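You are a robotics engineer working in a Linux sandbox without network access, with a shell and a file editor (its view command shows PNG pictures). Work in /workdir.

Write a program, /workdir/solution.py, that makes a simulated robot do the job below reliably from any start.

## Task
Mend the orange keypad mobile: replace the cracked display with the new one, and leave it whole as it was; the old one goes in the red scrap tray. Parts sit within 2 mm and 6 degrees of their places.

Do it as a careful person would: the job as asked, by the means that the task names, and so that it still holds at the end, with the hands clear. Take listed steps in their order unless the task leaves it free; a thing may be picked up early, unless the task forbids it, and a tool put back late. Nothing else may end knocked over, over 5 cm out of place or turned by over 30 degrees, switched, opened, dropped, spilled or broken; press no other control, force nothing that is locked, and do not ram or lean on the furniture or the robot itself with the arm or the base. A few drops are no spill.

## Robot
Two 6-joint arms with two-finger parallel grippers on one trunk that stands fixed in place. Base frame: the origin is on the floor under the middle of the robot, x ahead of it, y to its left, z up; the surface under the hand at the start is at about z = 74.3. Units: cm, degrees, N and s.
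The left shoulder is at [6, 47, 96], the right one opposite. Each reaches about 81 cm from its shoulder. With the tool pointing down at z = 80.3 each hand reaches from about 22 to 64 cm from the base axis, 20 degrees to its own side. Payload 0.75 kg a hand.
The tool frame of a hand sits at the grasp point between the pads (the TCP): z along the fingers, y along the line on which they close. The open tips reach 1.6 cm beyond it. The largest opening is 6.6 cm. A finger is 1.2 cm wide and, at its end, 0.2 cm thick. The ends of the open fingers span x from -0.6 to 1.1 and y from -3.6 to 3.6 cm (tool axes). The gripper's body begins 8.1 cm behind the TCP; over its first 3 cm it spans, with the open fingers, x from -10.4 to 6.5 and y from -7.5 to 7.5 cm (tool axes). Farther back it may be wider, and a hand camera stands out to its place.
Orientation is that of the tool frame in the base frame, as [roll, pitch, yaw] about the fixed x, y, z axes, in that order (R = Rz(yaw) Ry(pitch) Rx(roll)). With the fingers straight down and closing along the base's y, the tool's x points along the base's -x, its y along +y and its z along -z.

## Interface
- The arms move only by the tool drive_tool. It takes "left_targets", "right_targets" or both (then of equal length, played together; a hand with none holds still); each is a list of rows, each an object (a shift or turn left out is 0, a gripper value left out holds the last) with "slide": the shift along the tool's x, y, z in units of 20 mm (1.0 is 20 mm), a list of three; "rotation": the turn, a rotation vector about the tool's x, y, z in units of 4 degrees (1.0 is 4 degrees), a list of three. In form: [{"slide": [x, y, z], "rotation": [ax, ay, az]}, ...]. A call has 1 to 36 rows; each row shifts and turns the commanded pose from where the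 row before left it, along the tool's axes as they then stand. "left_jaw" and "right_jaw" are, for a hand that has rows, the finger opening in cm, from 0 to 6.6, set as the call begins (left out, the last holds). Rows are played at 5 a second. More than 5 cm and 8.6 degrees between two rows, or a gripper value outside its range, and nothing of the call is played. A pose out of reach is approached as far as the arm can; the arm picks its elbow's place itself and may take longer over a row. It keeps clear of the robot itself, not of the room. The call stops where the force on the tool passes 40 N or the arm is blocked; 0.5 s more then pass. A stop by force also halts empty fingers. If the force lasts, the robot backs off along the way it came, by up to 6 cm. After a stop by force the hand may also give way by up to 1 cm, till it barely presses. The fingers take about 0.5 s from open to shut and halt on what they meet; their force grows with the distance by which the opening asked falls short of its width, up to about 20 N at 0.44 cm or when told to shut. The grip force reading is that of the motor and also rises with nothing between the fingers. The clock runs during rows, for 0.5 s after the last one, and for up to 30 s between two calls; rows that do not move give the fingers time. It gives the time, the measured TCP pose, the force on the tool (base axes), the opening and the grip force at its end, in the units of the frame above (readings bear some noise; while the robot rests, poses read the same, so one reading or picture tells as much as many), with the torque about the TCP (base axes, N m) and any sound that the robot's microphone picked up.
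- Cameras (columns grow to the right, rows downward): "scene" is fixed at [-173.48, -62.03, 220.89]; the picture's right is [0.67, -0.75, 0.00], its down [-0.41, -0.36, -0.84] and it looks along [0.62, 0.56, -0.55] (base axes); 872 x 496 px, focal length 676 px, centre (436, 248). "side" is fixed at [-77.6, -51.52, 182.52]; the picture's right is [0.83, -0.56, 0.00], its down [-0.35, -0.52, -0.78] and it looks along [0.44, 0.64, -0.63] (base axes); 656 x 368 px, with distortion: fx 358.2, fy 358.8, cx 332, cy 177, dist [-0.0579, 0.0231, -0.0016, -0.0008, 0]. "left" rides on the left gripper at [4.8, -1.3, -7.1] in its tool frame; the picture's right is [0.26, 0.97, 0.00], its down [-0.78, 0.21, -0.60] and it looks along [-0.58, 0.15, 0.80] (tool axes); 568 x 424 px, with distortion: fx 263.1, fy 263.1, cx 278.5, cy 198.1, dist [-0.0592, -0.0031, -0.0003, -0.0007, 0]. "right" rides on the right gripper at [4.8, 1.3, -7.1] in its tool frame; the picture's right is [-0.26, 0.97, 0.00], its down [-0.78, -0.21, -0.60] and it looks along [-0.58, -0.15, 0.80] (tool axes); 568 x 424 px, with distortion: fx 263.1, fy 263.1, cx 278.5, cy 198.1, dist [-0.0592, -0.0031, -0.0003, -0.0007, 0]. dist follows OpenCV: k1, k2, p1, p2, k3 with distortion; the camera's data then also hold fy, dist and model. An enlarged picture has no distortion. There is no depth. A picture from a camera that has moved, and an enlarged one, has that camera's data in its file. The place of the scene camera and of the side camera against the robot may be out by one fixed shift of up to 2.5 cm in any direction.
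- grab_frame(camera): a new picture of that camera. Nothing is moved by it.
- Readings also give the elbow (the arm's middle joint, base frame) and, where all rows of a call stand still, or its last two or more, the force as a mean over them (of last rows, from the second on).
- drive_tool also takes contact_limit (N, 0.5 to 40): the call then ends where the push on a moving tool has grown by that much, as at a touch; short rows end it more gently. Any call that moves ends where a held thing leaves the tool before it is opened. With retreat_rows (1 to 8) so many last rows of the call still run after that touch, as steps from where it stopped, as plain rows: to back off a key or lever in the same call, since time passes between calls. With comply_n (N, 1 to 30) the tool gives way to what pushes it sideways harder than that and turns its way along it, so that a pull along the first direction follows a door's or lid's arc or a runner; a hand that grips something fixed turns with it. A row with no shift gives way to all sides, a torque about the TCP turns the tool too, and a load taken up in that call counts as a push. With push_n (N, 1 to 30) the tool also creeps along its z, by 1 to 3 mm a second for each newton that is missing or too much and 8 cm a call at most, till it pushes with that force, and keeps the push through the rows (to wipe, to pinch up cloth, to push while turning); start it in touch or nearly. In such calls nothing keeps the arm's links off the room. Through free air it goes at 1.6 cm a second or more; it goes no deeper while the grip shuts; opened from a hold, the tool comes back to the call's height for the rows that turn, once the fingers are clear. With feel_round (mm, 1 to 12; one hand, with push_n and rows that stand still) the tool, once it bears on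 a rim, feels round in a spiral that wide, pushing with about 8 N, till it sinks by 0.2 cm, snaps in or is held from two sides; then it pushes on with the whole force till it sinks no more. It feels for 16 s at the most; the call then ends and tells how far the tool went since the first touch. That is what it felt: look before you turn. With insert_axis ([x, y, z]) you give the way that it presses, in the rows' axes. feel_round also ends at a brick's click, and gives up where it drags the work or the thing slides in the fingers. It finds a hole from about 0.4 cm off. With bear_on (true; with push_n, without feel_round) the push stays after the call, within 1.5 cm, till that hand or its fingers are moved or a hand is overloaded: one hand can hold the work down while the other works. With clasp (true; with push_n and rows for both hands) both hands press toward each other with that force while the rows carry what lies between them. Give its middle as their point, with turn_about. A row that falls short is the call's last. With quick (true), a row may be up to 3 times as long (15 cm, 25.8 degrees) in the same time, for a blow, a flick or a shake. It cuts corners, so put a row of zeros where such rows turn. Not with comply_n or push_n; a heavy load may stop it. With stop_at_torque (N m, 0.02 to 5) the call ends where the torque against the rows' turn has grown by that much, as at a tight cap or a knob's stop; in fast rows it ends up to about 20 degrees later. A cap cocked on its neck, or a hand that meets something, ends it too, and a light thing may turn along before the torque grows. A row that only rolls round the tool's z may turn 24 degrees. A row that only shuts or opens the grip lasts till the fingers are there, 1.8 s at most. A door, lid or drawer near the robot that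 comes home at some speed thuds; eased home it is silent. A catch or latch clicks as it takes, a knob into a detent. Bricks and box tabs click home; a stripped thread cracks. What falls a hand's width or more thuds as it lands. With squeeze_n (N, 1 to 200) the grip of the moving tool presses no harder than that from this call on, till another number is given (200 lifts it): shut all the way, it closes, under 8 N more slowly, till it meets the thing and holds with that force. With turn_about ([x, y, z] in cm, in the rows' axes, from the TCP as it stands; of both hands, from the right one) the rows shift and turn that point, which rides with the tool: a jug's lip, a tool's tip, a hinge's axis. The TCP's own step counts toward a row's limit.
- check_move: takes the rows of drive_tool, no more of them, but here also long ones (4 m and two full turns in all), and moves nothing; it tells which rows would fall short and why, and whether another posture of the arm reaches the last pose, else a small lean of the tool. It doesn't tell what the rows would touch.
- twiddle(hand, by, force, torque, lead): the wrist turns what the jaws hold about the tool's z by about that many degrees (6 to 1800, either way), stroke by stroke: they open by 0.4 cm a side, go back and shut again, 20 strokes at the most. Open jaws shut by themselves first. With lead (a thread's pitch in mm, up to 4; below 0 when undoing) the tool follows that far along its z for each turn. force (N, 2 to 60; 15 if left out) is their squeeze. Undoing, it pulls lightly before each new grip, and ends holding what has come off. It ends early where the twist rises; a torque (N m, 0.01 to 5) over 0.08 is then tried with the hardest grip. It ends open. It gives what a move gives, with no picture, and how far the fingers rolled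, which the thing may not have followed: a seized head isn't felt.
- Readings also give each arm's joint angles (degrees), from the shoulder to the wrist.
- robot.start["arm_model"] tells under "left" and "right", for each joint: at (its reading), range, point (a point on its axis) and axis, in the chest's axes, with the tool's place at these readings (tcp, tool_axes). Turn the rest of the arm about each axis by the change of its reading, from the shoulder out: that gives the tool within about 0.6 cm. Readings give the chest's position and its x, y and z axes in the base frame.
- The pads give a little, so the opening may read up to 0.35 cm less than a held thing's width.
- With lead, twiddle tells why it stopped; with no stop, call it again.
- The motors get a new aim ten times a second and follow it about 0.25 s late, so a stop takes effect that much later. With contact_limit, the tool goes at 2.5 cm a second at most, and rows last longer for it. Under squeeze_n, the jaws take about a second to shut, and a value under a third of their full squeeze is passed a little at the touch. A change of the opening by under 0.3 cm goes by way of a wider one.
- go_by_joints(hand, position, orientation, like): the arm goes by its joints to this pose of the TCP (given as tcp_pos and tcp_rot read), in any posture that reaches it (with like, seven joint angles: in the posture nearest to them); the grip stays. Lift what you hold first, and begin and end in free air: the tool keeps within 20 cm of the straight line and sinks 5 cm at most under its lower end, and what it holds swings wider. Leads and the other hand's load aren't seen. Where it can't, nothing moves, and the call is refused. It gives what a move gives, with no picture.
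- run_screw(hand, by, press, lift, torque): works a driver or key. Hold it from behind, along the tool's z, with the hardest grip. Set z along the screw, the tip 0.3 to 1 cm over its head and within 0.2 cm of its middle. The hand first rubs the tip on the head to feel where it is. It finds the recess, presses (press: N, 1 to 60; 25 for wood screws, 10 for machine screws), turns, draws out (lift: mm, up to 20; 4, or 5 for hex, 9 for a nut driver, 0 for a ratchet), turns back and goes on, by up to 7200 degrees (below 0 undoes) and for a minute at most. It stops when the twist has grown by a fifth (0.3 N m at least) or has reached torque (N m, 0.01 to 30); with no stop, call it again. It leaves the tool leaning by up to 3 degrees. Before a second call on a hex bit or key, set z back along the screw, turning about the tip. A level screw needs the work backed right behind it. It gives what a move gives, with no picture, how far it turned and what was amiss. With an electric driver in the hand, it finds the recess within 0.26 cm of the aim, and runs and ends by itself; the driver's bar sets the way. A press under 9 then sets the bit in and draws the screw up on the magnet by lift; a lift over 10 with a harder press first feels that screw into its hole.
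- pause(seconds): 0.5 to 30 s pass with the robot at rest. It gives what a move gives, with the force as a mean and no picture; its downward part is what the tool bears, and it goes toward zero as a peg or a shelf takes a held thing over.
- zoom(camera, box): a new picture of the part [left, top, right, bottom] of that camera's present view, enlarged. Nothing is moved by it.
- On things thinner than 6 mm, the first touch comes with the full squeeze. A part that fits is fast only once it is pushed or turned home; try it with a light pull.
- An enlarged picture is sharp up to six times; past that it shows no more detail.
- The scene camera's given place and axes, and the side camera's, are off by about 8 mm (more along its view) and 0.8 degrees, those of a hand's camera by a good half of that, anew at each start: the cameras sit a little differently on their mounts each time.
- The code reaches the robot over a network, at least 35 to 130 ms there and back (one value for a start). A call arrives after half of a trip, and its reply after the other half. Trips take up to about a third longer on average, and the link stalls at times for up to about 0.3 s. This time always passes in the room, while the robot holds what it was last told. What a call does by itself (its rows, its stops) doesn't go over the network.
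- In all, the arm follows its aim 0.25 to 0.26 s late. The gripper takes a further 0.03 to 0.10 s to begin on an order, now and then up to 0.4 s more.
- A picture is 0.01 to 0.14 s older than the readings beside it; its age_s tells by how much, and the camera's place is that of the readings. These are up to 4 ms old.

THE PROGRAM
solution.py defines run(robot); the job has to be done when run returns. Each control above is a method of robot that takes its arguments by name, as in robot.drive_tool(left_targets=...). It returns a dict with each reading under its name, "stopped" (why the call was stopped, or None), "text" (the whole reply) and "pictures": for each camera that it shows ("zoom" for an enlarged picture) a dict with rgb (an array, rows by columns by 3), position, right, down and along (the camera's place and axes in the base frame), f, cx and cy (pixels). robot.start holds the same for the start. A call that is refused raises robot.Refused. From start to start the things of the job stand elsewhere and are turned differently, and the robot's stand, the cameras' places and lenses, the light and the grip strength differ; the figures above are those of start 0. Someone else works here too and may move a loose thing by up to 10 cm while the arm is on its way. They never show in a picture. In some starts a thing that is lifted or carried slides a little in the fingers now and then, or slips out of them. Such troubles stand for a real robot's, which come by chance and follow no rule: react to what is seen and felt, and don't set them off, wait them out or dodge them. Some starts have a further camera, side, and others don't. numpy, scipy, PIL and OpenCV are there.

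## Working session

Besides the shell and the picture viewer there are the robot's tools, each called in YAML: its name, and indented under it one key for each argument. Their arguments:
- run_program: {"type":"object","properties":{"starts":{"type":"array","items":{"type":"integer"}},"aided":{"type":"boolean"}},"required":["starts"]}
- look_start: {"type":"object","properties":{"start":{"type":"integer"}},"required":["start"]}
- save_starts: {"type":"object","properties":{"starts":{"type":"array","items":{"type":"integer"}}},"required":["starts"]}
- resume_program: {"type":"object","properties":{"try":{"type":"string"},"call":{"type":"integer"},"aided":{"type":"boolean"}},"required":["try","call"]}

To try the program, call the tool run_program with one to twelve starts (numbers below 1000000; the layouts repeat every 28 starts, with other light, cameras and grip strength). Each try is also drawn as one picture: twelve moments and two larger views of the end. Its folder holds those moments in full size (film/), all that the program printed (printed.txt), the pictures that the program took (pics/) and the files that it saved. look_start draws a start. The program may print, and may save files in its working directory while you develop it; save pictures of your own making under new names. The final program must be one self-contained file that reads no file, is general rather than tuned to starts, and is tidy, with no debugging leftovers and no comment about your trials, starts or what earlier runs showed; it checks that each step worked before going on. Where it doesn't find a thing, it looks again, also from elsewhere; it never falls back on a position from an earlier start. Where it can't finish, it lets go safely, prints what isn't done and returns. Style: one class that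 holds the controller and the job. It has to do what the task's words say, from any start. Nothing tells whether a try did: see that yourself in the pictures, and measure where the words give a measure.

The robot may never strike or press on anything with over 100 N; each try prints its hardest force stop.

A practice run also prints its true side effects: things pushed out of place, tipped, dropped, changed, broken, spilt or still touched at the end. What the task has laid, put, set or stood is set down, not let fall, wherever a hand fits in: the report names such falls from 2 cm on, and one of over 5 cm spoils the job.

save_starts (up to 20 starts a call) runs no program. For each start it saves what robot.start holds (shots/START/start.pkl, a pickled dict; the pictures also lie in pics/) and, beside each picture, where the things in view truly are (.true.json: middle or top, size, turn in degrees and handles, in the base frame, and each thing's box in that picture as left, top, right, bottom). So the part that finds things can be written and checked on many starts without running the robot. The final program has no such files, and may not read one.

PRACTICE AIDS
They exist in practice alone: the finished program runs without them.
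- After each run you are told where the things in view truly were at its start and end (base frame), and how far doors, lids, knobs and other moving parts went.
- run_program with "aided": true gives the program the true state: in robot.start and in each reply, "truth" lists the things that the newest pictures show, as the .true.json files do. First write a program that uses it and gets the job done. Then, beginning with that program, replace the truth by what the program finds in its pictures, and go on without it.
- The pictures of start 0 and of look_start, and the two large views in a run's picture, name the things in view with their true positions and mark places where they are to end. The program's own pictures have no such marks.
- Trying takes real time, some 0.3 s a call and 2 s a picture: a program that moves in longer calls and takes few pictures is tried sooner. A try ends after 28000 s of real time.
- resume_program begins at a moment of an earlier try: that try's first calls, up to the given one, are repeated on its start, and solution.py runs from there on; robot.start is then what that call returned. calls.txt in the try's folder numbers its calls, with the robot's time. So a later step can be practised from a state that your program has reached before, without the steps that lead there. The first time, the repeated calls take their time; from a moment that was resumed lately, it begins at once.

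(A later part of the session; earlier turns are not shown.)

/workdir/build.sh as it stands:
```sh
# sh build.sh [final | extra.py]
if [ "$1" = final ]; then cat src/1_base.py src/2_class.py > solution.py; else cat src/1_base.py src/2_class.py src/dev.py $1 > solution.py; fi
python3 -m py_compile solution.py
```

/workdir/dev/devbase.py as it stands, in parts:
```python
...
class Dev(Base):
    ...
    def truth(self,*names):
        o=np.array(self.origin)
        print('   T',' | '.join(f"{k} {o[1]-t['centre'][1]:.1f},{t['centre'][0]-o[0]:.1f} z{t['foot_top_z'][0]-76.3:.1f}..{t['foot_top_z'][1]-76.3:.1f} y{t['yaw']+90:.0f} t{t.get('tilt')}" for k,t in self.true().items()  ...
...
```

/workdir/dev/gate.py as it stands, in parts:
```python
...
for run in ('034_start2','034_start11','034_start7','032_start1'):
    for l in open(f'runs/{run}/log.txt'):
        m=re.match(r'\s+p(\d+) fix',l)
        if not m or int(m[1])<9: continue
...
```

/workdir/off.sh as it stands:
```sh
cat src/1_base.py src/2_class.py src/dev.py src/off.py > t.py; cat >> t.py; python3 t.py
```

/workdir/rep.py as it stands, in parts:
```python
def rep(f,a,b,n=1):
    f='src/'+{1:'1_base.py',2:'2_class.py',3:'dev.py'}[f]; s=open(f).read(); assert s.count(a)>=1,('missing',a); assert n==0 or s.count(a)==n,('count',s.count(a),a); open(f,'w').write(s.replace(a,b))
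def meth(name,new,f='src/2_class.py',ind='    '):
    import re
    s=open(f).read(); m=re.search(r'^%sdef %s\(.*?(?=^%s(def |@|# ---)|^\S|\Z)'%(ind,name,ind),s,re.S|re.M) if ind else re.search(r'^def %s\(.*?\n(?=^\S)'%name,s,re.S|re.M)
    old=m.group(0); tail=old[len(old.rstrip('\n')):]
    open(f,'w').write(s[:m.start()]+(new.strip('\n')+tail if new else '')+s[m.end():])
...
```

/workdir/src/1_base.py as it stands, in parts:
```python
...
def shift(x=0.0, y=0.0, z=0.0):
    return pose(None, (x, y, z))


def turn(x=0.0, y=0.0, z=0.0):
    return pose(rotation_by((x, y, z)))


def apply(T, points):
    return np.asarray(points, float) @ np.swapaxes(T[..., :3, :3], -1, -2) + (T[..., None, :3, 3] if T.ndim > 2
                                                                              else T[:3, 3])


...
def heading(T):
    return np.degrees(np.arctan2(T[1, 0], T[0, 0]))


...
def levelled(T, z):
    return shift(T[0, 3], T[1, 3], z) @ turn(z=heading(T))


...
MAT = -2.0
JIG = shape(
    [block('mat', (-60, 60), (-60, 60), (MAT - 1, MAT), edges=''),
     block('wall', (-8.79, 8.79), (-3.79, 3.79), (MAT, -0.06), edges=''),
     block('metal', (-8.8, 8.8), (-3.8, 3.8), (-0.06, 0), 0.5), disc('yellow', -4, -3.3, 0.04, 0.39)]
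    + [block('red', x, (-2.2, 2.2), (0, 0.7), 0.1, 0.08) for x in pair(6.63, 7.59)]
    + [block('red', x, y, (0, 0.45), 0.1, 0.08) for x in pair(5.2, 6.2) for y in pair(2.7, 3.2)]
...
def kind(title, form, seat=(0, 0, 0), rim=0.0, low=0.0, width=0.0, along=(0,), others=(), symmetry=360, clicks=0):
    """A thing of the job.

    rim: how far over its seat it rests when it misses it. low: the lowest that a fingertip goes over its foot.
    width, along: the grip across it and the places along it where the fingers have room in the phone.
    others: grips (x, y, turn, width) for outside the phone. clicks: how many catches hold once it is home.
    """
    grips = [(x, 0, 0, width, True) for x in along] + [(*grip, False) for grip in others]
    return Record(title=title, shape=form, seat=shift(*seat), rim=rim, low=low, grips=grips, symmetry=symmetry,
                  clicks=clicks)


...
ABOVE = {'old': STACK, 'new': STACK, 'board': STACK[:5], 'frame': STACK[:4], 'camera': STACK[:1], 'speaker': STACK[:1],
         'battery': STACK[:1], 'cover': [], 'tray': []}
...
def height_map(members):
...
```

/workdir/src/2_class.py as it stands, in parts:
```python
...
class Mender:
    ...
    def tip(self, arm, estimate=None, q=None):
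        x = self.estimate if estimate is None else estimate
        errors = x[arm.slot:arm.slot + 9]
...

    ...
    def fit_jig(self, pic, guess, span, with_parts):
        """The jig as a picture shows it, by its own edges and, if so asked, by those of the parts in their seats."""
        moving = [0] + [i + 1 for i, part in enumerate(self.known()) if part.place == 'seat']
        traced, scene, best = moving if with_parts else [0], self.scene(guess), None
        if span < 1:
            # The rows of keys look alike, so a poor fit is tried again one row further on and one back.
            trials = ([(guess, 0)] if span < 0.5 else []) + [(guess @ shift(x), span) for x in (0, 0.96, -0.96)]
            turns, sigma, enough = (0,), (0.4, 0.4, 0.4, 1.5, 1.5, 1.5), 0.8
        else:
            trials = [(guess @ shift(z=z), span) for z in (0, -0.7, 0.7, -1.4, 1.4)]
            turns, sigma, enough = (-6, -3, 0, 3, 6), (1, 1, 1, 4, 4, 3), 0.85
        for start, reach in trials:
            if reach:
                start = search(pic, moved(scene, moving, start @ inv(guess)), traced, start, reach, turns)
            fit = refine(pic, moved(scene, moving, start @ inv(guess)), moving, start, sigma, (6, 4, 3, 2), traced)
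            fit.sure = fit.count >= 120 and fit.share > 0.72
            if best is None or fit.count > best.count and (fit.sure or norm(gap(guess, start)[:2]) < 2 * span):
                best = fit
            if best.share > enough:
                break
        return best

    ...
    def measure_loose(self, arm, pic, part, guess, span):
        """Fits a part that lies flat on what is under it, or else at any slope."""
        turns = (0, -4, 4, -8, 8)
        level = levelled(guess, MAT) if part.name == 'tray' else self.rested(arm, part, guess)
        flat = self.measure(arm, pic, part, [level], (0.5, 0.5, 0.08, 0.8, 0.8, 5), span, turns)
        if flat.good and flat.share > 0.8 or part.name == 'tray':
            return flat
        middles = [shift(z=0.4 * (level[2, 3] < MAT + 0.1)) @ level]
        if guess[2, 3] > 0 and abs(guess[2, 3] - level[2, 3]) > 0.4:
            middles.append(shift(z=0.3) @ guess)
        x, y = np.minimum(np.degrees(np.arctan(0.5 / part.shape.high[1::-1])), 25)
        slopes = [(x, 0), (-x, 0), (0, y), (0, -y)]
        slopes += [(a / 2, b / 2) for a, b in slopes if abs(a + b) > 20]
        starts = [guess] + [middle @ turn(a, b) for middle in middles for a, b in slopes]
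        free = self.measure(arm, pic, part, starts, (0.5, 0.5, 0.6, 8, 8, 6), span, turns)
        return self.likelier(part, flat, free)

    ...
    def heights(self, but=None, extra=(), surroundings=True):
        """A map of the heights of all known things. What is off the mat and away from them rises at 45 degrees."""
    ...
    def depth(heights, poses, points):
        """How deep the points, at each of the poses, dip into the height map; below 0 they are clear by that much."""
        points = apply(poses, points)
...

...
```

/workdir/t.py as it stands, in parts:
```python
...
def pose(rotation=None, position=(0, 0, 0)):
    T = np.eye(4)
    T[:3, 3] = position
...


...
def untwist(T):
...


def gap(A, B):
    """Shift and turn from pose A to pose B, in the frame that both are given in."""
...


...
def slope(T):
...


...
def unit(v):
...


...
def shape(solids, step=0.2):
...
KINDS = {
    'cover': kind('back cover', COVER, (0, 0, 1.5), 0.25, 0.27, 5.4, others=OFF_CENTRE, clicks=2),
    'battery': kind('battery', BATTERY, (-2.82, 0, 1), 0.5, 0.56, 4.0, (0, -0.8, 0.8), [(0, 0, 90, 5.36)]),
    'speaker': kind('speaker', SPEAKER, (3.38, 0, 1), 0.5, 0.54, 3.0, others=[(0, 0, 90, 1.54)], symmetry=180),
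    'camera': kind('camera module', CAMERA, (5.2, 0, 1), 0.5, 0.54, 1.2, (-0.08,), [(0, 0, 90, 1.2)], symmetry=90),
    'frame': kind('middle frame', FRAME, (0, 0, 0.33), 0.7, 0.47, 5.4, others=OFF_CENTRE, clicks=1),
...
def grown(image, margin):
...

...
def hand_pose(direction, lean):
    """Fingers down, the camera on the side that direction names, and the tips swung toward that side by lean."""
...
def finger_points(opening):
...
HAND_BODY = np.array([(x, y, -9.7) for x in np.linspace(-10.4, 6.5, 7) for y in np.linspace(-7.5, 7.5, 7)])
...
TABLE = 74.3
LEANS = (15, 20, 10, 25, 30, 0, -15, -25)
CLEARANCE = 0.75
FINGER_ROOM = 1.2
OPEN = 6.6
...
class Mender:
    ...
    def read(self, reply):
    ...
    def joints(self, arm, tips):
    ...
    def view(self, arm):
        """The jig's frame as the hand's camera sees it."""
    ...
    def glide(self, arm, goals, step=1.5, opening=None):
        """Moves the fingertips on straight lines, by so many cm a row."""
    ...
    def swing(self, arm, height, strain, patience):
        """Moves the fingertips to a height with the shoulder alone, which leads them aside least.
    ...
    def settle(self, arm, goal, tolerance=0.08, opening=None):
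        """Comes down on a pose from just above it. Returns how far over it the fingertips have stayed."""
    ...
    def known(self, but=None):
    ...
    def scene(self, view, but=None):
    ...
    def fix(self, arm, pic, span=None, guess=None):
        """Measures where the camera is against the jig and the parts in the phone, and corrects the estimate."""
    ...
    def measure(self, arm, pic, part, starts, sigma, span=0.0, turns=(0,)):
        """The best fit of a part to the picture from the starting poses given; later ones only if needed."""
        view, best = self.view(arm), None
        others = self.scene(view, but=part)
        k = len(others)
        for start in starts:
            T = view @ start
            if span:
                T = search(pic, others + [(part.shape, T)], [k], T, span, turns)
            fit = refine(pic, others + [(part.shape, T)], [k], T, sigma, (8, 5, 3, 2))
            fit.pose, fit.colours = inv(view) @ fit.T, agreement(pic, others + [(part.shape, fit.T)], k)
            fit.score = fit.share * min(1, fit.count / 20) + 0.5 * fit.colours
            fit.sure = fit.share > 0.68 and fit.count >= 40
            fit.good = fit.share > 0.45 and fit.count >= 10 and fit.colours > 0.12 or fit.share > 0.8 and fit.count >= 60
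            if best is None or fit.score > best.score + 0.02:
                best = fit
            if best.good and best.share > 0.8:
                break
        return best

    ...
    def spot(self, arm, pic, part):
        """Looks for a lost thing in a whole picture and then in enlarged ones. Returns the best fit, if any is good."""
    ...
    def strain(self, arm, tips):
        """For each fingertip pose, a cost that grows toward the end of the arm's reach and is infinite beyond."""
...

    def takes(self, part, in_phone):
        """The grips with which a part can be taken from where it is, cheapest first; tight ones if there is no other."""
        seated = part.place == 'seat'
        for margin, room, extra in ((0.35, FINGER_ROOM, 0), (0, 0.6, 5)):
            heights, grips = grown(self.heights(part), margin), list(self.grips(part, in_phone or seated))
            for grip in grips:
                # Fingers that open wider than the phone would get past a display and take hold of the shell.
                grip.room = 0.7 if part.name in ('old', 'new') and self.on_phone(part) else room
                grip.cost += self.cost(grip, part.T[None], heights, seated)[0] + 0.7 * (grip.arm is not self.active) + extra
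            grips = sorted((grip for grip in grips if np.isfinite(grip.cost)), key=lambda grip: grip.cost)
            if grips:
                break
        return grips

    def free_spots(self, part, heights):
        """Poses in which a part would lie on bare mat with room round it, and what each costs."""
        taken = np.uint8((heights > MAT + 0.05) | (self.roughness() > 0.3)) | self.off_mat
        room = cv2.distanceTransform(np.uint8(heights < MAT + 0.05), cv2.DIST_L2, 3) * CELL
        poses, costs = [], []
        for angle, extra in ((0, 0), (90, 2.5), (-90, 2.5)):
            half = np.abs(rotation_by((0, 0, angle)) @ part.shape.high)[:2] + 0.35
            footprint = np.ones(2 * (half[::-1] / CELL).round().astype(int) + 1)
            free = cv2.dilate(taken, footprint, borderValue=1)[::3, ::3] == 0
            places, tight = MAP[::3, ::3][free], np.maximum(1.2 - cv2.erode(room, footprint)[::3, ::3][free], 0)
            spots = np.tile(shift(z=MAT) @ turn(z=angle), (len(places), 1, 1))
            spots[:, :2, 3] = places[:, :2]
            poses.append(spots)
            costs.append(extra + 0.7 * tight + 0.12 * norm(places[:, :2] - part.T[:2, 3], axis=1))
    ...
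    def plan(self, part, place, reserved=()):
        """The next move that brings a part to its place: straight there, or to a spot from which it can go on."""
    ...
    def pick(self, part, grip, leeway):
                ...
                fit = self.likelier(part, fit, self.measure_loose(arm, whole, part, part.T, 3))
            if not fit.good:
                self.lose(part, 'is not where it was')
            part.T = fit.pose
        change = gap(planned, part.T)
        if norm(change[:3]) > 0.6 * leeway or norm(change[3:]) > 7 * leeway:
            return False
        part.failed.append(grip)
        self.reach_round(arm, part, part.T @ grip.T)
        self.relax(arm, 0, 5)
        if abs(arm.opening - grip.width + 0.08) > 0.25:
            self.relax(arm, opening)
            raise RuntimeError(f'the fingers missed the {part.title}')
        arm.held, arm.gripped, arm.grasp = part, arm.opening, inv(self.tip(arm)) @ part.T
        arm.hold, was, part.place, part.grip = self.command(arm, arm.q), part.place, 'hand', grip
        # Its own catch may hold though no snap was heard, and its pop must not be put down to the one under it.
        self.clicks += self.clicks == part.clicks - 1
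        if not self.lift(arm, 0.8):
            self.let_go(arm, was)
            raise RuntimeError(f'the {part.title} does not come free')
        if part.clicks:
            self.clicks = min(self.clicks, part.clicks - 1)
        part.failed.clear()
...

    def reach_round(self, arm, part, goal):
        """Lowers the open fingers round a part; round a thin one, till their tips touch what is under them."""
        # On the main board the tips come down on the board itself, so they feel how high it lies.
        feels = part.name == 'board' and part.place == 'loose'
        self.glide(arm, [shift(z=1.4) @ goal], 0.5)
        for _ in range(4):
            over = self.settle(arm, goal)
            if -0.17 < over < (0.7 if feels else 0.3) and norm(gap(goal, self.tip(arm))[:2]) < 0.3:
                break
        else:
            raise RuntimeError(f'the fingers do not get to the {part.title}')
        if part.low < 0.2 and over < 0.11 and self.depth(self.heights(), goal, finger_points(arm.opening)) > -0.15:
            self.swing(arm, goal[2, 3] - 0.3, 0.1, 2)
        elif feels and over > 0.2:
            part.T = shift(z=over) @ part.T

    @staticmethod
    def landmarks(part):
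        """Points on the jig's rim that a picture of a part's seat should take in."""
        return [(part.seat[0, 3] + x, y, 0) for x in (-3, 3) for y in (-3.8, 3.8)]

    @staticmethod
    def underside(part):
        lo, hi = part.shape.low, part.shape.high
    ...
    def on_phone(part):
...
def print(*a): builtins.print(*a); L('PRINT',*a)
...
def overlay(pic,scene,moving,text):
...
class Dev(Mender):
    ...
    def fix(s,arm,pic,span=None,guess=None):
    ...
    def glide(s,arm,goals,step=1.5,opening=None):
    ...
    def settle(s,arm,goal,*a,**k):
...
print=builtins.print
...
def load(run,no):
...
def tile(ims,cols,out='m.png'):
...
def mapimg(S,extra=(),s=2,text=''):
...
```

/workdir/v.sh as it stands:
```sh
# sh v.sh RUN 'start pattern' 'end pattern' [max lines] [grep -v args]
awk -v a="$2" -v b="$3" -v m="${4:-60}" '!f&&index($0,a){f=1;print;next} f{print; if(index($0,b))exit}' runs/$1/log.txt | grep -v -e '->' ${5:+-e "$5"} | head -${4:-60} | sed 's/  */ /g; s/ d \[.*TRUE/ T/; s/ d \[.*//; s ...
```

```bash
cd /workdir && sed -n 305,372p src/1_base.py; grep -n "PRINT" runs/036_start21/log.txt | cut -c1-100 | head -12; sh w.sh 036_start21 'new display was dropped' 'xxx' 22
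```

```text
    rgb = np.where(rgb > pic.ceiling, np.maximum(rgb, mean), rgb)
    glare = rgb.mean(-1) - mean.mean(-1) * (rgb * tint).sum(-1) / ((tint ** 2).sum(-1) + 1)
    rgb = rgb - (np.clip(glare, 0, 0.15 * length) * glossy)[..., None]
    scale = (rgb * mean).sum(-1) / length ** 2
    hue_error = norm(rgb - scale[..., None] * mean, axis=-1) / (7 + 0.05 * norm(rgb, axis=-1))
    brightness_error = (scale - 1) / (SPREAD[colour] * 0.6 + 0.08 + 12 / length + 0.1 * glossy)
    match = 1 / (1 + ((hue_error ** 2 + brightness_error ** 2) / 3) ** 2)
    return np.select([np.equal(colour, COLOUR_INDEX['navy']), np.equal(colour, COLOUR_INDEX['mat'])],
                     [np.maximum(0.6 * match, violet), match * (1 - violet)], match).astype(np.float32)


def cast(scene, directions):
    """First hits of camera rays on a scene of (shape, pose in the camera's frame): depth, colour, member, solid."""
    depth = np.full(len(directions), 1e6)
    colour, member, solid = (np.full(len(directions), -1) for _ in range(3))
    for k, (form, T) in enumerate(scene):
        origin = (-T[:3, 3] @ T[:3, :3]).astype(np.float32)
        v = (directions @ T[:3, :3]).astype(np.float32)
        v[np.abs(v) < 1e-7] = 1e-7
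        a, b = (form.low - origin) / v, (form.high - origin) / v
        index = np.flatnonzero(np.minimum(a, b).max(1) <= np.maximum(a, b).min(1))
        v = v[index]
        enter = np.full((len(index), len(form.lo)), -1e9, np.float32)
        leave = -enter
        for axis in range(3):
            a, b = ((bound[:, axis] - origin[axis]).astype(np.float32) / v[:, axis, None] for bound in (form.lo, form.hi))
            near = np.minimum(a, b)
            enter, leave = np.maximum(enter, near), np.minimum(leave, np.maximum(a, b))
        hit, on_side, r = (enter <= leave) & (enter > 0), (enter > near).astype(int), form.round
        offset = 2 * (origin[:2] + enter[:, r, None] * v[:, None, :2]) - (form.lo + form.hi)[r, :2]
        hit[:, r] &= ((offset / (form.hi - form.lo)[r, :2]) ** 2).sum(-1) <= 1
        enter = np.where(hit, enter - 1e-5 * np.arange(len(form.lo)), 1e6)
        first = enter.argmin(1)
        t = enter[np.arange(len(first)), first]
        nearer = t < depth[index] - 1e-4
        index, first = index[nearer], first[nearer]
        depth[index], member[index], solid[index] = t[nearer], k, first
        colour[index] = form.colour[first, on_side[nearer, first]]
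    return depth, colour, member, solid


def apart(form, A, B):
    """How far the top corners of a shape lie apart, at the most, between two poses."""
    corners = box_corners(form.low, form.high)[1::2]
    return norm(apply(A, corners) - apply(B, corners), axis=1).max()


def moved(scene, moving, motion):
    return [(form, motion @ T if k in moving else T) for k, (form, T) in enumerate(scene)]


def visible_edges(pic, scene, moving):
    """The outline points of the scene's moving members that part two colours in this view."""
    X, direction, owner = [], [], []
    for k in moving:
        form, T = scene[k]
        points, along = apply(T, form.points), form.directions @ T[:3, :3].T
        side = unit(np.cross(along, points))
        side *= np.sign((side * (form.outward @ T[:3, :3].T)).sum(1))[:, None]
        X.append(points + side * form.bevels[:, None])
        direction.append(along)
        owner.append(np.c_[np.full(len(points), k), form.owners])
    X, direction, owner = np.vstack(X), np.vstack(direction), np.vstack(owner)
    uv = project(pic, X)
    ok = in_view(pic, uv) & (X[:, 2] > 2) & ((X[:, :2] ** 2).sum(1) < 2.4 * X[:, 2] ** 2)
    X, direction, owner, uv = X[ok], direction[ok], owner[ok], uv[ok]
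    tangent = unit(project(pic, X + 0.01 * direction) - uv)
    normal = np.c_[-tangent[:, 1], tangent[:, 0]]
52:PRINT Trying again: the battery was dropped.
115:PRINT Trying again: the main board was dropped.
160:PRINT Trying again: the cracked display was dropped.
194:PRINT Trying again: the new display was dropped.
214:PRINT Trying again: the fingers do not get to the new display.
223:PRINT Trying again: the fingers do not get to the new display.
232:PRINT Trying again: the fingers do not get to the new display.
241:PRINT Trying again: the fingers do not get to the new display.
250:PRINT Trying again: the fingers do not get to the new display.
259:PRINT Trying again: the fingers do not get to the new display.
268:PRINT Trying again: the fingers do not get to the new display.
277:PRINT Trying again: the fingers do not get to the new display.
!!: the new display was dropped.
 p70 see new ok sh0.88 n142 col0.94 [17.44 9.02 -2.06 .04 -.17 12.63] T 17.5,9.1 z-2.0..-1.5 y13 t0
== pick new from loose t=437.9 right at [-.4 . .13] dir 180 lean 10 cost 3.1
 p71 fix r FAILED 0/0 jump [. . . . . .] tip [17.1 9.09 1.49]
 p72 see new ok sh0.90 n163 col0.90 [18. 9.26 -2. -.1 -.15 12.69] T 17.5,9.1 z-2.0..-1.5 y13 t0
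== pick new from loose t=453.6 right at [-.4 . .13] dir 180 lean 10 cost 2.7
 p73 fix r FAILED 0/0 jump [. . . . . .] tip [17.58 9.25 1.43]
 p74 see new ok sh0.91 n165 col0.92 [17.97 9.25 -2.04 -.08 -.1 12.64] T 17.5,9.1 z-2.0..-1.5 y13 t0
 settle 5 [-.14 .37 .71 .75 .32 -.23]
 settle 6 [. .22 .68 -.04 -.11 .14]
 settle 5 [-.03 .29 .71 .51 .85 .08]
 settle 6 [-.09 .22 .72 .21 .78 -.06]
!!: the fingers do not get to the new display.
== pick new from loose t=482.0 right at [-.4 . .13] dir 180 lean 10 cost 4.3
 p75 fix r FAILED 0/0 jump [. . . . . .] tip [17.38 9.29 1.55]
 p76 see new ok sh0.89 n162 col0.92 [17.98 9.29 -1.95 -.14 -.05 12.68] T 17.5,9.1 z-2.0..-1.5 y13 t0
 settle 5 [-.04 .35 .6 .74 .55 -.18]
 settle 6 [.02 .2 .62 .53 -.12 -.01]
 settle 6 [-.1 .28 .62 .63 1.33 -.11]
 settle 11 [-.01 .12 .6 .03 .15 -.23]
!!: the fingers do not get to the new display.
== pick new from loose t=514.7 right at [. . .13] dir 180 lean 10 cost 5.7
```

```bash
cd /workdir && sh off.sh <<'E'
ims=[]
for no in (69,73):
    S,arm,pic=load('036_start21',no); ims.append(overlay(pic,S.scene(S.view(arm)),list(range(len(S.known())+1)),str(no)))
    print(no,arm.q,arm.lowest,arm.highest,{k:(v['centre'],v['yaw'],v.get('tilt')) for k,v in pic.truth.items()} if no==73 else '')
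tile(ims,2)
E
```

```text
69 [  26.21   63.58   34.94  -15.87   78.82 -110.3 ] [-175.    -92.79    9.   -175.     15.   -175.  ] [175.    81.21 166.8  175.   125.96 175.  ] 
73 [20.66 71.73 31.09  8.55 78.09 91.73] [-175.    -92.79    9.   -175.     15.   -175.  ] [175.    81.21 166.8  175.   125.96 175.  ] {'new': ([59.1, -23.5, 74.6], -77.0, 0), 'board': ([43.0, -14.6, 75.5], -90.0, 1), 'camera': ([45.0, -17.3, 74.8], -90.0, 0), 'shell': ([50.0, -6.0, 76.9], -90.0, 0), 'frame': ([33.7, -9.9, 75.0], -90.0, 0), 'cover': ([41.2, -3.7, 74.7], -90.0, 0), 'old': ([42.8, -27.0, 75.0], -85.0, 0), 'tray': ([43.1, -26.8, 75.5], 95.0, 0)}
```

View /workdir/m.png

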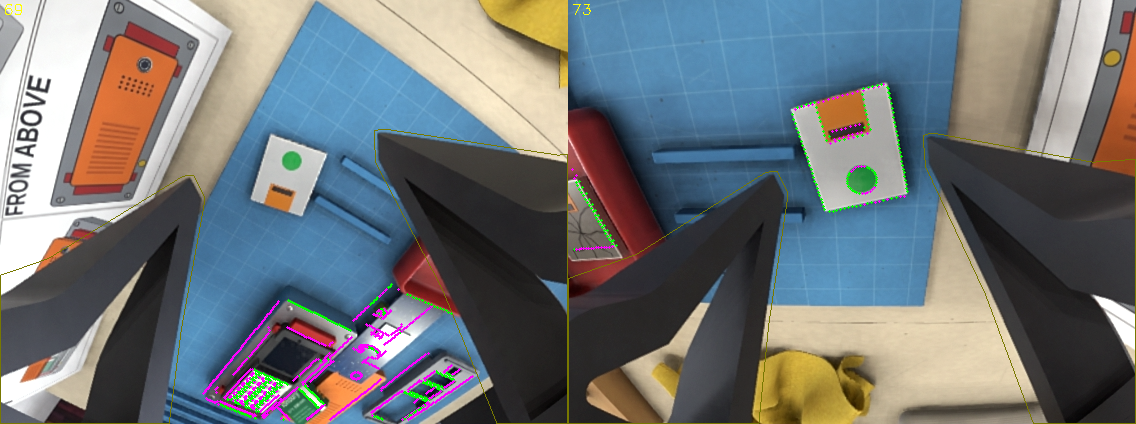

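```bash
cd /workdir && cp src/1_base.py src/1_base.py.bak6 && cp src/2_class.py src/2_class.py.bak6 && cat rep.py && python3 - <<'E'
from rep import *
rep(2,"""        moving = [0] + [i + 1 for i, part in enumerate(self.known()) if part.place == 'seat']
        traced, scene, best = moving if with_parts else [0], self.scene(guess), None
""","""        moving = [0] + [i + 1 for i, part in enumerate(self.known()) if part.place != 'hand']
        traced = [0] + [i + 1 for i, part in enumerate(self.known()) if part.place == 'seat' and with_parts]
        scene, best = self.scene(guess), None
""")
meth('rested','''    def ground(self, part):
        """A map of the heights of what a part can lie on."""
        under = [other for other in self.known(part) if other.place != 'hand' and other.name not in ABOVE[part.name]]
        return height_map([(JIG, np.eye(4))] + [(other.shape, other.T) for other in under])

    def rested(self, arm, part, T, heights):
        """The pose T, moved along the camera's line of sight till the part rests on the things under it."""
        ray = apply(T, part.middle) - (self.tip(arm) @ arm.mount)[:3, 3]
        rises = np.arange(MAT, heights.max() + 0.1, 0.1) - apply(T, part.hull)[:, 2].min()
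        poses = np.array([shift(*ray / ray[2] * rise) @ T for rise in rises])
        return poses[np.argmax(self.depth(heights, poses, part.hull) < 0.06)]

    def leaning(self, arm, part, level, heights):
        """Poses near a level one in which a part leans on something, with support on both sides of its middle."""
        found = []
        for downhill in np.array([(0, 1, 0), (0, -1, 0), (1, 0, 0), (-1, 0, 0)]):
            for angle in (12, 22, 33, 44, 56, 70):
                tilt = shift(*part.middle) @ turn(*np.cross((0, 0, angle), downhill)) @ shift(*-part.middle)
                beyond, options = (apply(tilt, part.hull) - part.middle) @ downhill > 0, []
                for offset in (0, 0.7, -0.7):
                    T = self.rested(arm, part, level @ shift(*downhill * offset) @ tilt, heights)
                    play = -min(self.depth(heights, T, part.hull[side]) for side in (beyond, ~beyond))
                    options.append((play + 0.3 * abs(offset), T))
                found.append(min(options, key=lambda option: option[0]))
        return [T for play, T in sorted(found, key=lambda option: option[0])[:6] if play < 0.6]
''')
rep(2,"""        turns = (0, -4, 4, -8, 8)
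        level = levelled(guess, MAT) if part.name == 'tray' else self.rested(arm, part, guess)
""","""        turns, heights = (0, -4, 4, -8, 8), self.ground(part)
        level = shift(*apply(guess, part.middle)) @ turn(z=heading(guess)) @ shift(*-part.middle)
        level = levelled(guess, MAT) if part.name == 'tray' else self.rested(arm, part, level, heights)
""")
rep(2,"""        starts = [guess] + [middle @ turn(a, b) for middle in middles for a, b in slopes]
""","""        starts = [guess] + [middle @ turn(a, b) for middle in middles for a, b in slopes]
        starts += self.leaning(arm, part, level, heights)
""")
rep(1,"""    return Record(title=title, shape=form, seat=shift(*seat), rim=rim, low=low, grips=grips, symmetry=symmetry,
                  clicks=clicks)""","""    steps = np.linspace(form.low[:2], form.high[:2], 14).T * 0.9
    hull = np.stack(np.meshgrid(*steps, (0, form.high[2])), -1).reshape(-1, 3)
    return Record(title=title, shape=form, hull=hull, middle=np.array([0, 0, 0.6 * form.high[2]]), seat=shift(*seat),
                  rim=rim, low=low, grips=grips, symmetry=symmetry, clicks=clicks)""")
E
sh build.sh; for s in 18 19 20; do echo "## $s"; grep -n "PRINT" runs/036_start$s/log.txt | cut -c1-80 | head -8; done; sh w.sh 036_start18 'cover was dropped' 'speaker was' 24
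```

```text
def rep(f,a,b,n=1):
    f='src/'+{1:'1_base.py',2:'2_class.py',3:'dev.py'}[f]; s=open(f).read(); assert s.count(a)>=1,('missing',a); assert n==0 or s.count(a)==n,('count',s.count(a),a); open(f,'w').write(s.replace(a,b))
def meth(name,new,f='src/2_class.py',ind='    '):
    import re
    s=open(f).read(); m=re.search(r'^%sdef %s\(.*?(?=^%s(def |@|# ---)|^\S|\Z)'%(ind,name,ind),s,re.S|re.M) if ind else re.search(r'^def %s\(.*?\n(?=^\S)'%name,s,re.S|re.M)
    old=m.group(0); tail=old[len(old.rstrip('\n')):]
    open(f,'w').write(s[:m.start()]+(new.strip('\n')+tail if new else '')+s[m.end():])
def func(name,new): meth(name,new,'src/1_base.py','')
## 18
35:PRINT Trying again: the back cover was dropped.
62:PRINT Trying again: the back cover is not where it was.
113:PRINT Trying again: the fingers do not get to the back cover.
123:PRINT Trying again: the fingers do not get to the back cover.
133:PRINT Trying again: the fingers do not get to the back cover.
141:PRINT Trying again: the back cover is not where it was.
256:PRINT Trying again: the speaker was dropped.
324:PRINT Trying again: the cracked display was dropped.
## 19
65:PRINT Trying again: the speaker was dropped.
93:PRINT Trying again: the camera module was dropped.
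128:PRINT Trying again: the camera module does not lie where it was set down.
157:PRINT Trying again: the main board was dropped.
187:PRINT Trying again: the cracked display was dropped.
227:PRINT Trying again: the new display was dropped.
344:PRINT Trying again: the middle frame was dropped.
355:PRINT Trying again: the middle frame cannot be taken as it seems to lie.
## 20
38:PRINT Trying again: the back cover was dropped.
61:PRINT Trying again: the back cover cannot be taken as it seems to lie.
126:PRINT Trying again: the fingers do not get to the back cover.
136:PRINT Trying again: the fingers do not get to the back cover.
144:PRINT Trying again: the back cover is not where it was.
203:PRINT Trying again: the back cover is not where it was.
331:PRINT Trying again: the back cover is nowhere to be seen.
439:PRINT Trying again: the back cover is nowhere to be seen.
!!: the back cover was dropped.
 p19 see cover BAD sh0.35 n84 col0.79 [-.5 -3.88 -1.96 . 2.37 -1.05] T .2,-4.5 z-2.0..2.5 y0 t46
 p20 see cover BAD sh0.10 n35 col0.21 [-3.05 -5.14 -2.07 -9.5 -5.05 153.38] T .2,-4.5 z-2.0..2.5 y0 t46
 p22 see cover BAD sh0.43 n228 col0.55 [.21 -3.52 .39 33.91 .89 -1.73] T .2,-4.5 z-2.0..2.5 y0 t46
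 p24 see cover ok sh0.73 n58 col0.66 [-.7 -4.9 2.12 -.19 4.95 -.98] T .2,-4.5 z-2.0..2.5 y0 t46
== pick cover from loose t=143.3 left at [. . .4] dir 0 lean 15 cost .0
 p26 see cover BAD sh0.21 n106 col0.20 [-.26 -5.09 1.22 -12.18 .29 -.2 ] T .2,-4.5 z-2.0..2.5 y0 t46
 p25 see cover BAD sh0.22 n99 col0.35 [.36 -3.23 1.5 -.01 -.03 -.31] T .2,-4.5 z-2.0..2.5 y0 t46
!!: the back cover is not where it was.
 p28 see cover BAD sh0.37 n98 col0.80 [-.38 -3.92 -1.9 1.54 2.55 -.82] T .2,-4.5 z-2.0..2.5 y0 t46
 p30 see cover BAD sh0.39 n105 col0.79 [-.36 -3.87 -1.96 2.53 .07 -.02] T .2,-4.5 z-2.0..2.5 y0 t46
 p32 see cover BAD sh0.32 n70 col0.78 [-.34 -3.89 -1.96 -1.73 1.86 .05] T .2,-4.5 z-2.0..2.5 y0 t46
 p34 see cover ok sh0.64 n280 col0.74 [.19 -3.73 .35 42.42 -.11 -.01] T .2,-4.5 z-2.0..2.5 y0 t46
 p35 see cover BAD sh0.14 n44 col0.51 [-5.21 -3.34 -1.96 -.41 -1.02 156.64] T .2,-4.5 z-2.0..2.5 y0 t46
 p36 see cover BAD sh0.10 n15 col0.80 [.06 -1.98 -1.91 .21 -.08 29.33] T .2,-4.5 z-2.0..2.5 y0 t46
 p38 see cover BAD sh0.35 n94 col0.78 [-.46 -3.91 -1.9 1.36 2.33 -.77] T .2,-4.5 z-2.0..2.5 y0 t46
 p43 see cover ok sh0.88 n359 col0.85 [.18 -4.13 -.07 45.55 -.21 .05] T .2,-4.5 z-2.0..2.5 y0 t46
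== pick cover from loose t=254.0 right at [. . .27] dir 0 lean 0 cost 6.7
 p45 see cover ok sh0.95 n442 col0.83 [.21 -4.19 .01 45.74 -.31 .23] T .2,-4.5 z-2.0..2.5 y0 t46
 settle 7 [-.25 -. .35 .41 -.16 .53]
 settle 8 [-.1 .04 .37 .64 .03 .39]
 settle 6 [-.2 .04 .37 -.19 .43 .14]
 settle 6 [-.25 -.03 .38 .54 .14 .69]
!!: the fingers do not get to the back cover.
```

```bash
cd /workdir && cat > dev/lean.py <<'E'
def truth_line(pic,name):
    t=pic.truth.get(name); o=pic.origin
    return f"T {o[1]-t['centre'][1]:.1f},{t['centre'][0]-o[0]:.1f} top{t['foot_top_z'][1]-76.3:.1f} t{t.get('tilt')}" if t else 'unseen'
def replay_spots(run,name,limit=6,first=0,show=None):
    import re
    lines=open(f'runs/{run}/log.txt').read().split('\n'); done=0
    wholes=[int(m[1]) for l in lines for m in [re.match(r'\s+p(\d+) fix',l)] if m]
    for no in wholes:
        if no<first: continue
        S,arm,pic=load(run,no); part=S.parts[name]
        if part.place!='lost' or pic.f[0]>400: continue
        S.fix(arm,pic,0.8); n=[no]
        def close_up(arm,part,margin=0,also=()):
            n[0]+=1
            p=load(run,n[0])[2]
            return p if p.f[0]>300 and n[0] not in wholes else pic
        S.close_up=close_up; t=time.time()
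        f=S.spot(arm,pic,part)
        print(run,no,'%.0fs'%(time.time()-t),truth_line(pic,name),f and (f'sh{f.share:.2f} n{f.count} col{f.colours:.2f} sure={f.sure}',apply(f.pose,part.middle).round(1),untwist(f.pose)[3:].round()))
        done+=1
        if done>=limit: break
E
(cat dev/lean.py; cat <<'E'
replay_spots('036_start18','cover',7,17)
replay_spots('036_start20','cover',4,17)
replay_spots('036_start19','frame',6,100)
E
) | sh off.sh
```

```text
036_start18 18 9s T 0.2,-4.5 top2.5 t46 ('sh1.00 n531 col0.82 sure=True', array([ 0.2, -4.6,  0.4]), array([46., -0.,  0.]))
036_start18 21 8s T 0.2,-4.5 top2.5 t46 ('sh1.00 n531 col0.85 sure=True', array([ 0.2, -4.5,  0.3]), array([46.,  0.,  0.]))
036_start18 23 6s T 0.2,-4.5 top2.5 t46 ('sh1.00 n102 col0.79 sure=True', array([ 0.1, -4.4,  0.5]), array([46.,  1., -0.]))
036_start18 27 8s T 0.2,-4.5 top2.5 t46 ('sh0.99 n527 col0.83 sure=True', array([ 0.1, -4.6,  0.3]), array([46., -0.,  0.]))
036_start18 29 8s T 0.2,-4.5 top2.5 t46 ('sh1.00 n531 col0.83 sure=True', array([ 0.1, -4.6,  0.2]), array([46., -0.,  0.]))
036_start18 31 6s T 0.2,-4.5 top2.5 t46 ('sh1.00 n417 col0.76 sure=True', array([ 0.1, -4.6,  0.4]), array([46., -0., -0.]))
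036_start18 33 6s T 0.2,-4.5 top2.5 t46 ('sh1.00 n441 col0.90 sure=True', array([ 0.2, -4.5,  0.4]), array([46., -0.,  0.]))
036_start20 20 10s T 0.2,-4.1 top2.8 t52 ('sh1.00 n523 col0.79 sure=True', array([ 0.2, -4.2,  0.5]), array([51., -0.,  0.]))
036_start20 22 9s T 0.2,-4.1 top2.8 t52 ('sh1.00 n530 col0.81 sure=True', array([ 0.2, -4.2,  0.4]), array([52., -0.,  0.]))
036_start20 24 8s T 0.2,-4.1 top2.8 t52 ('sh1.00 n531 col0.88 sure=True', array([ 0.1, -4.2,  0.3]), array([52., -0.,  0.]))
036_start20 26 2s T 0.2,-4.1 top2.8 t52 None
036_start19 104 16s T -0.2,-3.7 top2.5 t41 ('sh0.76 n221 col0.60 sure=True', array([-0. , -3.9,  0. ]), array([40., -1.,  0.]))
036_start19 107 10s T -0.2,-3.7 top2.5 t41 ('sh0.81 n296 col0.61 sure=True', array([-0.2, -3.8,  0.3]), array([41., -1.,  0.]))
036_start19 111 10s T -0.2,-3.7 top2.5 t41 ('sh0.82 n295 col0.59 sure=True', array([-0.2, -3.8,  0.4]), array([41., -0.,  0.]))
036_start19 114 22s T -0.2,-3.7 top2.5 t41 None
036_start19 118 22s T -0.2,-3.7 top2.5 t41 None
036_start19 122 25s T -0.2,-3.7 top2.5 t41 ('sh0.62 n32 col0.50 sure=False', array([ 18.9, -23.5,   0.4]), array([71., -2.,  4.]))
```

```bash
cd /workdir && python3 - <<'E'
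from rep import *
meth('grips','''    def grips(self, part, in_phone, leans=LEANS):
        """The ways of holding a part: arm, fingertip pose in the part's frame, width and a cost."""
        for arm in self.arms:
            for x, y, angle, width, fits_phone in part.grips:
                for direction in (angle, angle + 180):
                    for lean in leans:
                        if in_phone and not (fits_phone and lean >= 10):
                            continue
                        middle = np.array([x, y, part.low + 0.5 * abs(np.sin(np.radians(lean)))])
                        cost = abs(lean - 15) / 12 + np.hypot(x - part.grips[0][0], y) * 0.6 + 2 * (not fits_phone)
                        yield Record(arm=arm, T=shift(*middle) @ hand_pose(direction, lean), middle=middle, width=width,
                                     turn=angle, room=FINGER_ROOM, cost=cost)
''')
meth('takes','''    def takes(self, part, in_phone):
        """The grips with which a part can be taken from where it is, cheapest first; tight ones if there is no other."""
        seated, steep = part.place == 'seat', slope(part.T) > 20
        if steep and in_phone:
            return []
        for margin, room, extra in ((0.35, FINGER_ROOM, 0), (0, 0.6, 5)):
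            heights = grown(self.heights(part), margin)
            grips = list(self.grips(part, in_phone or seated, LEANS + STEEP_LEANS * steep))
            for grip in grips:
                # Fingers that open wider than the phone would get past a display and take hold of the shell.
                grip.room = 0.7 if part.name in ('old', 'new') and self.on_phone(part) else room
                # Round a part that leans, the lower finger has no room to stand off.
                rise = (part.T @ grip.T)[2, 1]
                grip.T = shift(z=0.25 * abs(rise)) @ grip.T @ shift(y=0.5 * grip.room * rise)
                grip.cost += self.cost(grip, part.T[None], heights, seated)[0] + 0.7 * (grip.arm is not self.active)
                grip.cost += extra + 6 * abs(rise) + sum(self.resemblance(grip, other) for other in part.failed)
            grips = sorted((grip for grip in grips if np.isfinite(grip.cost)), key=lambda grip: grip.cost)
            if grips:
                break
        return grips

    @staticmethod
    def resemblance(grip, failed):
        """The cost of a grip for being like one that failed, in the fingers' places and in the arm's pose."""
        places = 4 * (grip.turn == failed.turn) * np.exp(-(norm((grip.middle - failed.middle)[:2]) / 1.2) ** 2)
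        return places + (grip.arm is failed.arm) * max(1.5 - norm(gap(grip.T, failed.T)) / 30, 0)
''')
rep(2,"LEANS = (15, 20, 10, 25, 30, 0, -15, -25)\n","LEANS = (15, 20, 10, 25, 30, 0, -15, -25)\nSTEEP_LEANS = (38, -38, -50)\n")
rep(2,"""        arm.held, arm.gripped, arm.grasp = part, arm.opening, inv(self.tip(arm)) @ part.T
""","""        grasp = inv(self.tip(arm)) @ part.T
        arm.held, arm.gripped, arm.grasp = part, arm.opening, shift(y=-apply(grasp, grip.middle)[1]) @ grasp
""")
meth('reach_round','''    def reach_round(self, arm, part, goal):
        """Lowers the open fingers round a part; round a thin one, till their tips touch what is under them."""
        # On the main board the tips come down on the board itself, so they feel how high it lies.
        feels = part.name == 'board' and part.place == 'loose'
        # The lower finger has to come down outside a leaning part's low side, which overhangs, and slide in under it.
        inward = goal[2, 1] * np.r_[unit(goal[:2, 1]), 0] * (abs(goal[2, 1]) > 0.25)
        goal, before = shift(*-0.9 * inward) @ goal, np.inf
        self.glide(arm, [shift(z=1.4) @ goal], 0.5)
        for attempt in range(4):
            over = self.settle(arm, goal)
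            if -0.17 < over < (0.7 if feels else 0.3) and norm(gap(goal, self.tip(arm))[:2]) < 0.3:
                break
            if attempt == 3 or min(over, before) > 0.4 and abs(over - before) < 0.1:
                raise RuntimeError(f'the fingers do not get to the {part.title}')
            before = over
        close = self.depth(self.heights(), goal, finger_points(arm.opening)) > -0.15
        if (part.low < 0.2 or inward.any()) and over < 0.11 and close:
            self.swing(arm, goal[2, 3] - 0.3, 0.1, 2)
        elif feels and over > 0.2:
            part.T = shift(z=over) @ part.T
        if inward.any():
            self.glide(arm, [shift(*0.9 * inward) @ self.tip(arm)], 0.2)
''')
rep(1,"(0, -0.8, 0.8), [(0, 0, 90, 5.36)]),","(0, -0.8, 0.8),\n                    [(0, y, 90, 5.36) for y in (0, -1, 1)]),")
rep(1,"others=[(0, 0, 90, 1.54)], symmetry=180),","symmetry=180,\n                    others=[(0, y, 90, 1.54) for y in (0, -0.7, 0.7)]),")
rep(2,"            fit.sure = fit.share > 0.68 and fit.count >= 40\n","            fit.sure = fit.share > 0.68 and fit.count >= max(40, 0.1 * len(part.shape.points))\n")
E
sh build.sh; sh off.sh <<'E'
print({k:len(v.shape.points) for k,v in KINDS.items()})
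for run,no,name in (('036_start18',18,'cover'),('036_start20',20,'cover'),('036_start19',107,'frame')):
    S,arm,pic=load(run,no); part=S.parts[name]; S.fix(arm,pic,.8); S.close_up=lambda *a:load(run,no+1)[2]
    S.spot(arm,pic,part); part.place='loose'; print(untwist(part.T))
    for g in S.takes(part,False)[:4]: print('  ',g.arm.side,g.T[:3,3],'dir %.0f lean %.0f cost %.1f'%(heading(g.T),np.degrees(np.arcsin(g.T[2,0])),g.cost),S.joints(g.arm,part.T@g.T))
    for pl in ('mat','seat'):
        m=S.plan(part,pl); print(pl,m and (m.place,m.cost,untwist(m.goal),m.grip.arm.side))
E
```

```text
{'cover': 697, 'battery': 206, 'speaker': 148, 'camera': 124, 'frame': 954, 'board': 226, 'old': 316, 'new': 262, 'tray': 228}
[ 0.15 -4.17 -0.   46.   -0.09  0.11]Traceback (most recent call last):
  File "/workdir/t.py", line 1931, in <module>
    for g in S.takes(part,False)[:4]: print('  ',g.arm.side,g.T[:3,3],'dir %.0f lean %.0f cost %.1f'%(heading(g.T),np.degrees(np.arcsin(g.T[2,0])),g.cost),S.joints(g.arm,part.T@g.T))
             ~~~~~~~^^^^^^^^^^^^
  File "/workdir/t.py", line 1359, in takes
    grips = list(self.grips(part, in_phone or seated, LEANS + STEEP_LEANS * steep))
                                                              ~~~~~~~~~~~~^~~~~~~
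TypeError: can't multiply sequence by non-int of type 'numpy.bool'
```

```bash
cd /workdir && python3 - <<'E'
from rep import *
rep(2,"LEANS + STEEP_LEANS * steep))","STEEP_LEANS if steep else LEANS))")
rep(2,"STEEP_LEANS = (38, -38, -50)","STEEP_LEANS = LEANS + (38, -38, -50)")
E
sh build.sh; cat > dev/steep.py <<'E'
def try_plan(S,part):
    print(part.name,untwist(part.T))
    for g in S.takes(part,False)[:2]: print('  ',g.arm.side,g.T[:3,3],'dir %.0f lean %.0f cost %.1f'%(heading(g.T),np.degrees(np.arcsin(g.T[2,0])),g.cost),S.joints(g.arm,part.T@g.T).round())
    for pl in ('mat','seat'):
        m=S.plan(part,pl); print('  ',pl,m and (m.place,round(m.cost,1),untwist(m.goal).round(),m.grip.arm.side))
E
(cat dev/steep.py; cat <<'E'
for run,no,name in (('036_start18',18,'cover'),('036_start20',20,'cover'),('036_start19',107,'frame')):
    S,arm,pic=load(run,no); part=S.parts[name]; S.fix(arm,pic,.8); S.close_up=lambda *a:load(run,no+1)[2]
    S.spot(arm,pic,part); part.place='loose'; print(S.estimate[:4]); try_plan(S,part)
E
) | sh off.sh
```

```text
[ 44.72   4.16  76.39 -90.  ]
cover [ 0.15 -4.17 -0.   46.   -0.09  0.11]
   left [0.   0.43 0.54] dir 0 lean 10 cost 4.7 [-63.  52.  88.  80.  34. 141.]
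   left [0.   0.43 0.54] dir 180 lean 10 cost 4.7 [-67.  61.  68.  55.  58. -17.]
   mat ('mat', np.float64(6.1), array([ 0., -9., -2.,  0.,  0.,  0.]), 'left')
   seat ('mat', np.float64(6.1), array([ 0., -9., -2.,  0.,  0.,  0.]), 'left')
[ 44.13  -0.09  76.2  -89.96]
cover [ 0.16 -3.8   0.17 51.5  -0.21  0.15]
   left [0.   0.47 0.55] dir 180 lean 10 cost 6.5 [-70.  66.  59.  53.  58. -12.]
   left [0.   0.47 0.55] dir 0 lean 10 cost 6.6 [-66.  56.  82.  76.  33. 146.]
   mat ('mat', np.float64(8.1), array([ -2., -10.,  -2.,   0.,   0.,   0.]), 'left')
   seat ('mat', np.float64(8.1), array([ -2., -10.,  -2.,   0.,   0.,   0.]), 'left')
[ 45.35  -1.02  76.1  -90.41]
frame [-0.2  -3.24 -0.32 41.44 -0.52  0.2 ]
   mat None
   seat None
```

```bash
cd /workdir && (cat dev/steep.py; cat <<'E'
for run,no,name in (('036_start19',107,'frame'),):
    S,arm,pic=load(run,no); part=S.parts[name]; S.fix(arm,pic,.8); S.close_up=lambda *a:load(run,no+1)[2]
    S.spot(arm,pic,part); part.place='loose'
    H=S.heights(part); print({k:(p.place,p.T[:3,3].round(1)) for k,p in S.parts.items()})
    for g in S.grips(part,False,(10,0)):
        if g.middle[0]!=0: continue
        rise=(part.T@g.T)[2,1]; T=part.T@shift(z=0.25 * abs(rise)) @ g.T @ shift(y=0.5 * 1.2 * rise)
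        print(g.arm.side,heading(g.T),S.strain(g.arm,T[None]),S.depth(H,T,HAND_BODY),S.depth(H,T,finger_points(6.6)),S.joints(g.arm,T).round())
    tile([mapimg(S,s=3)],1)
E
) | sh off.sh
```

```text
{'cover': ('mat', array([-1.5, -8.7, -2.1])), 'battery': ('mat', array([  8.8, -15.6,  -2.3])), 'speaker': ('mat', array([ 7.6, -7.2, -2. ])), 'camera': ('loose', array([10. ,  6.1, -2. ])), 'frame': ('loose', array([-0.2, -3.2, -0.3])), 'board': ('seat', array([0. , 0. , 0.9])), 'old': ('tray', array([ 19.9, -12.8,  -1.6])), 'new': ('seat', array([3.2, 0. , 0.3])), 'tray': ('loose', array([ 20. , -12.9,  -2.1]))}
left 0.0 [0.] -3.2118119991736904 0.7732931379699002 [-63.  58.  73.  63.  35. 158.]
left 0.0 [1.21] -3.9677379738373113 0.7733657460788159 [-65.  63.  62.  53.  50. 167.]
left 180.0 [0.] -2.9605278293374098 0.7638797801368962 [-66.  70.  47.  48.  65.  -6.]
left 180.0 [0.] -3.9780930957257126 0.7733657460788166 [-65.  63.  62.  53.  50. -13.]
right 0.0 [0.] -3.2118119991736904 0.7732931379699002 [ 67.  68.  52. -49.  64.   6.]
right 0.0 [0.] -3.9677379738373113 0.7733657460788159 [ 65.  61.  65. -55.  49.  12.]
right 180.0 [0.] -2.9605278293374098 0.7638797801368962 [  63.   56.   76.  -65.   35. -158.]
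right 180.0 [inf] -3.9780930957257126 0.7733657460788166 [  65.   61.   65.  -55.   49. -168.]
```

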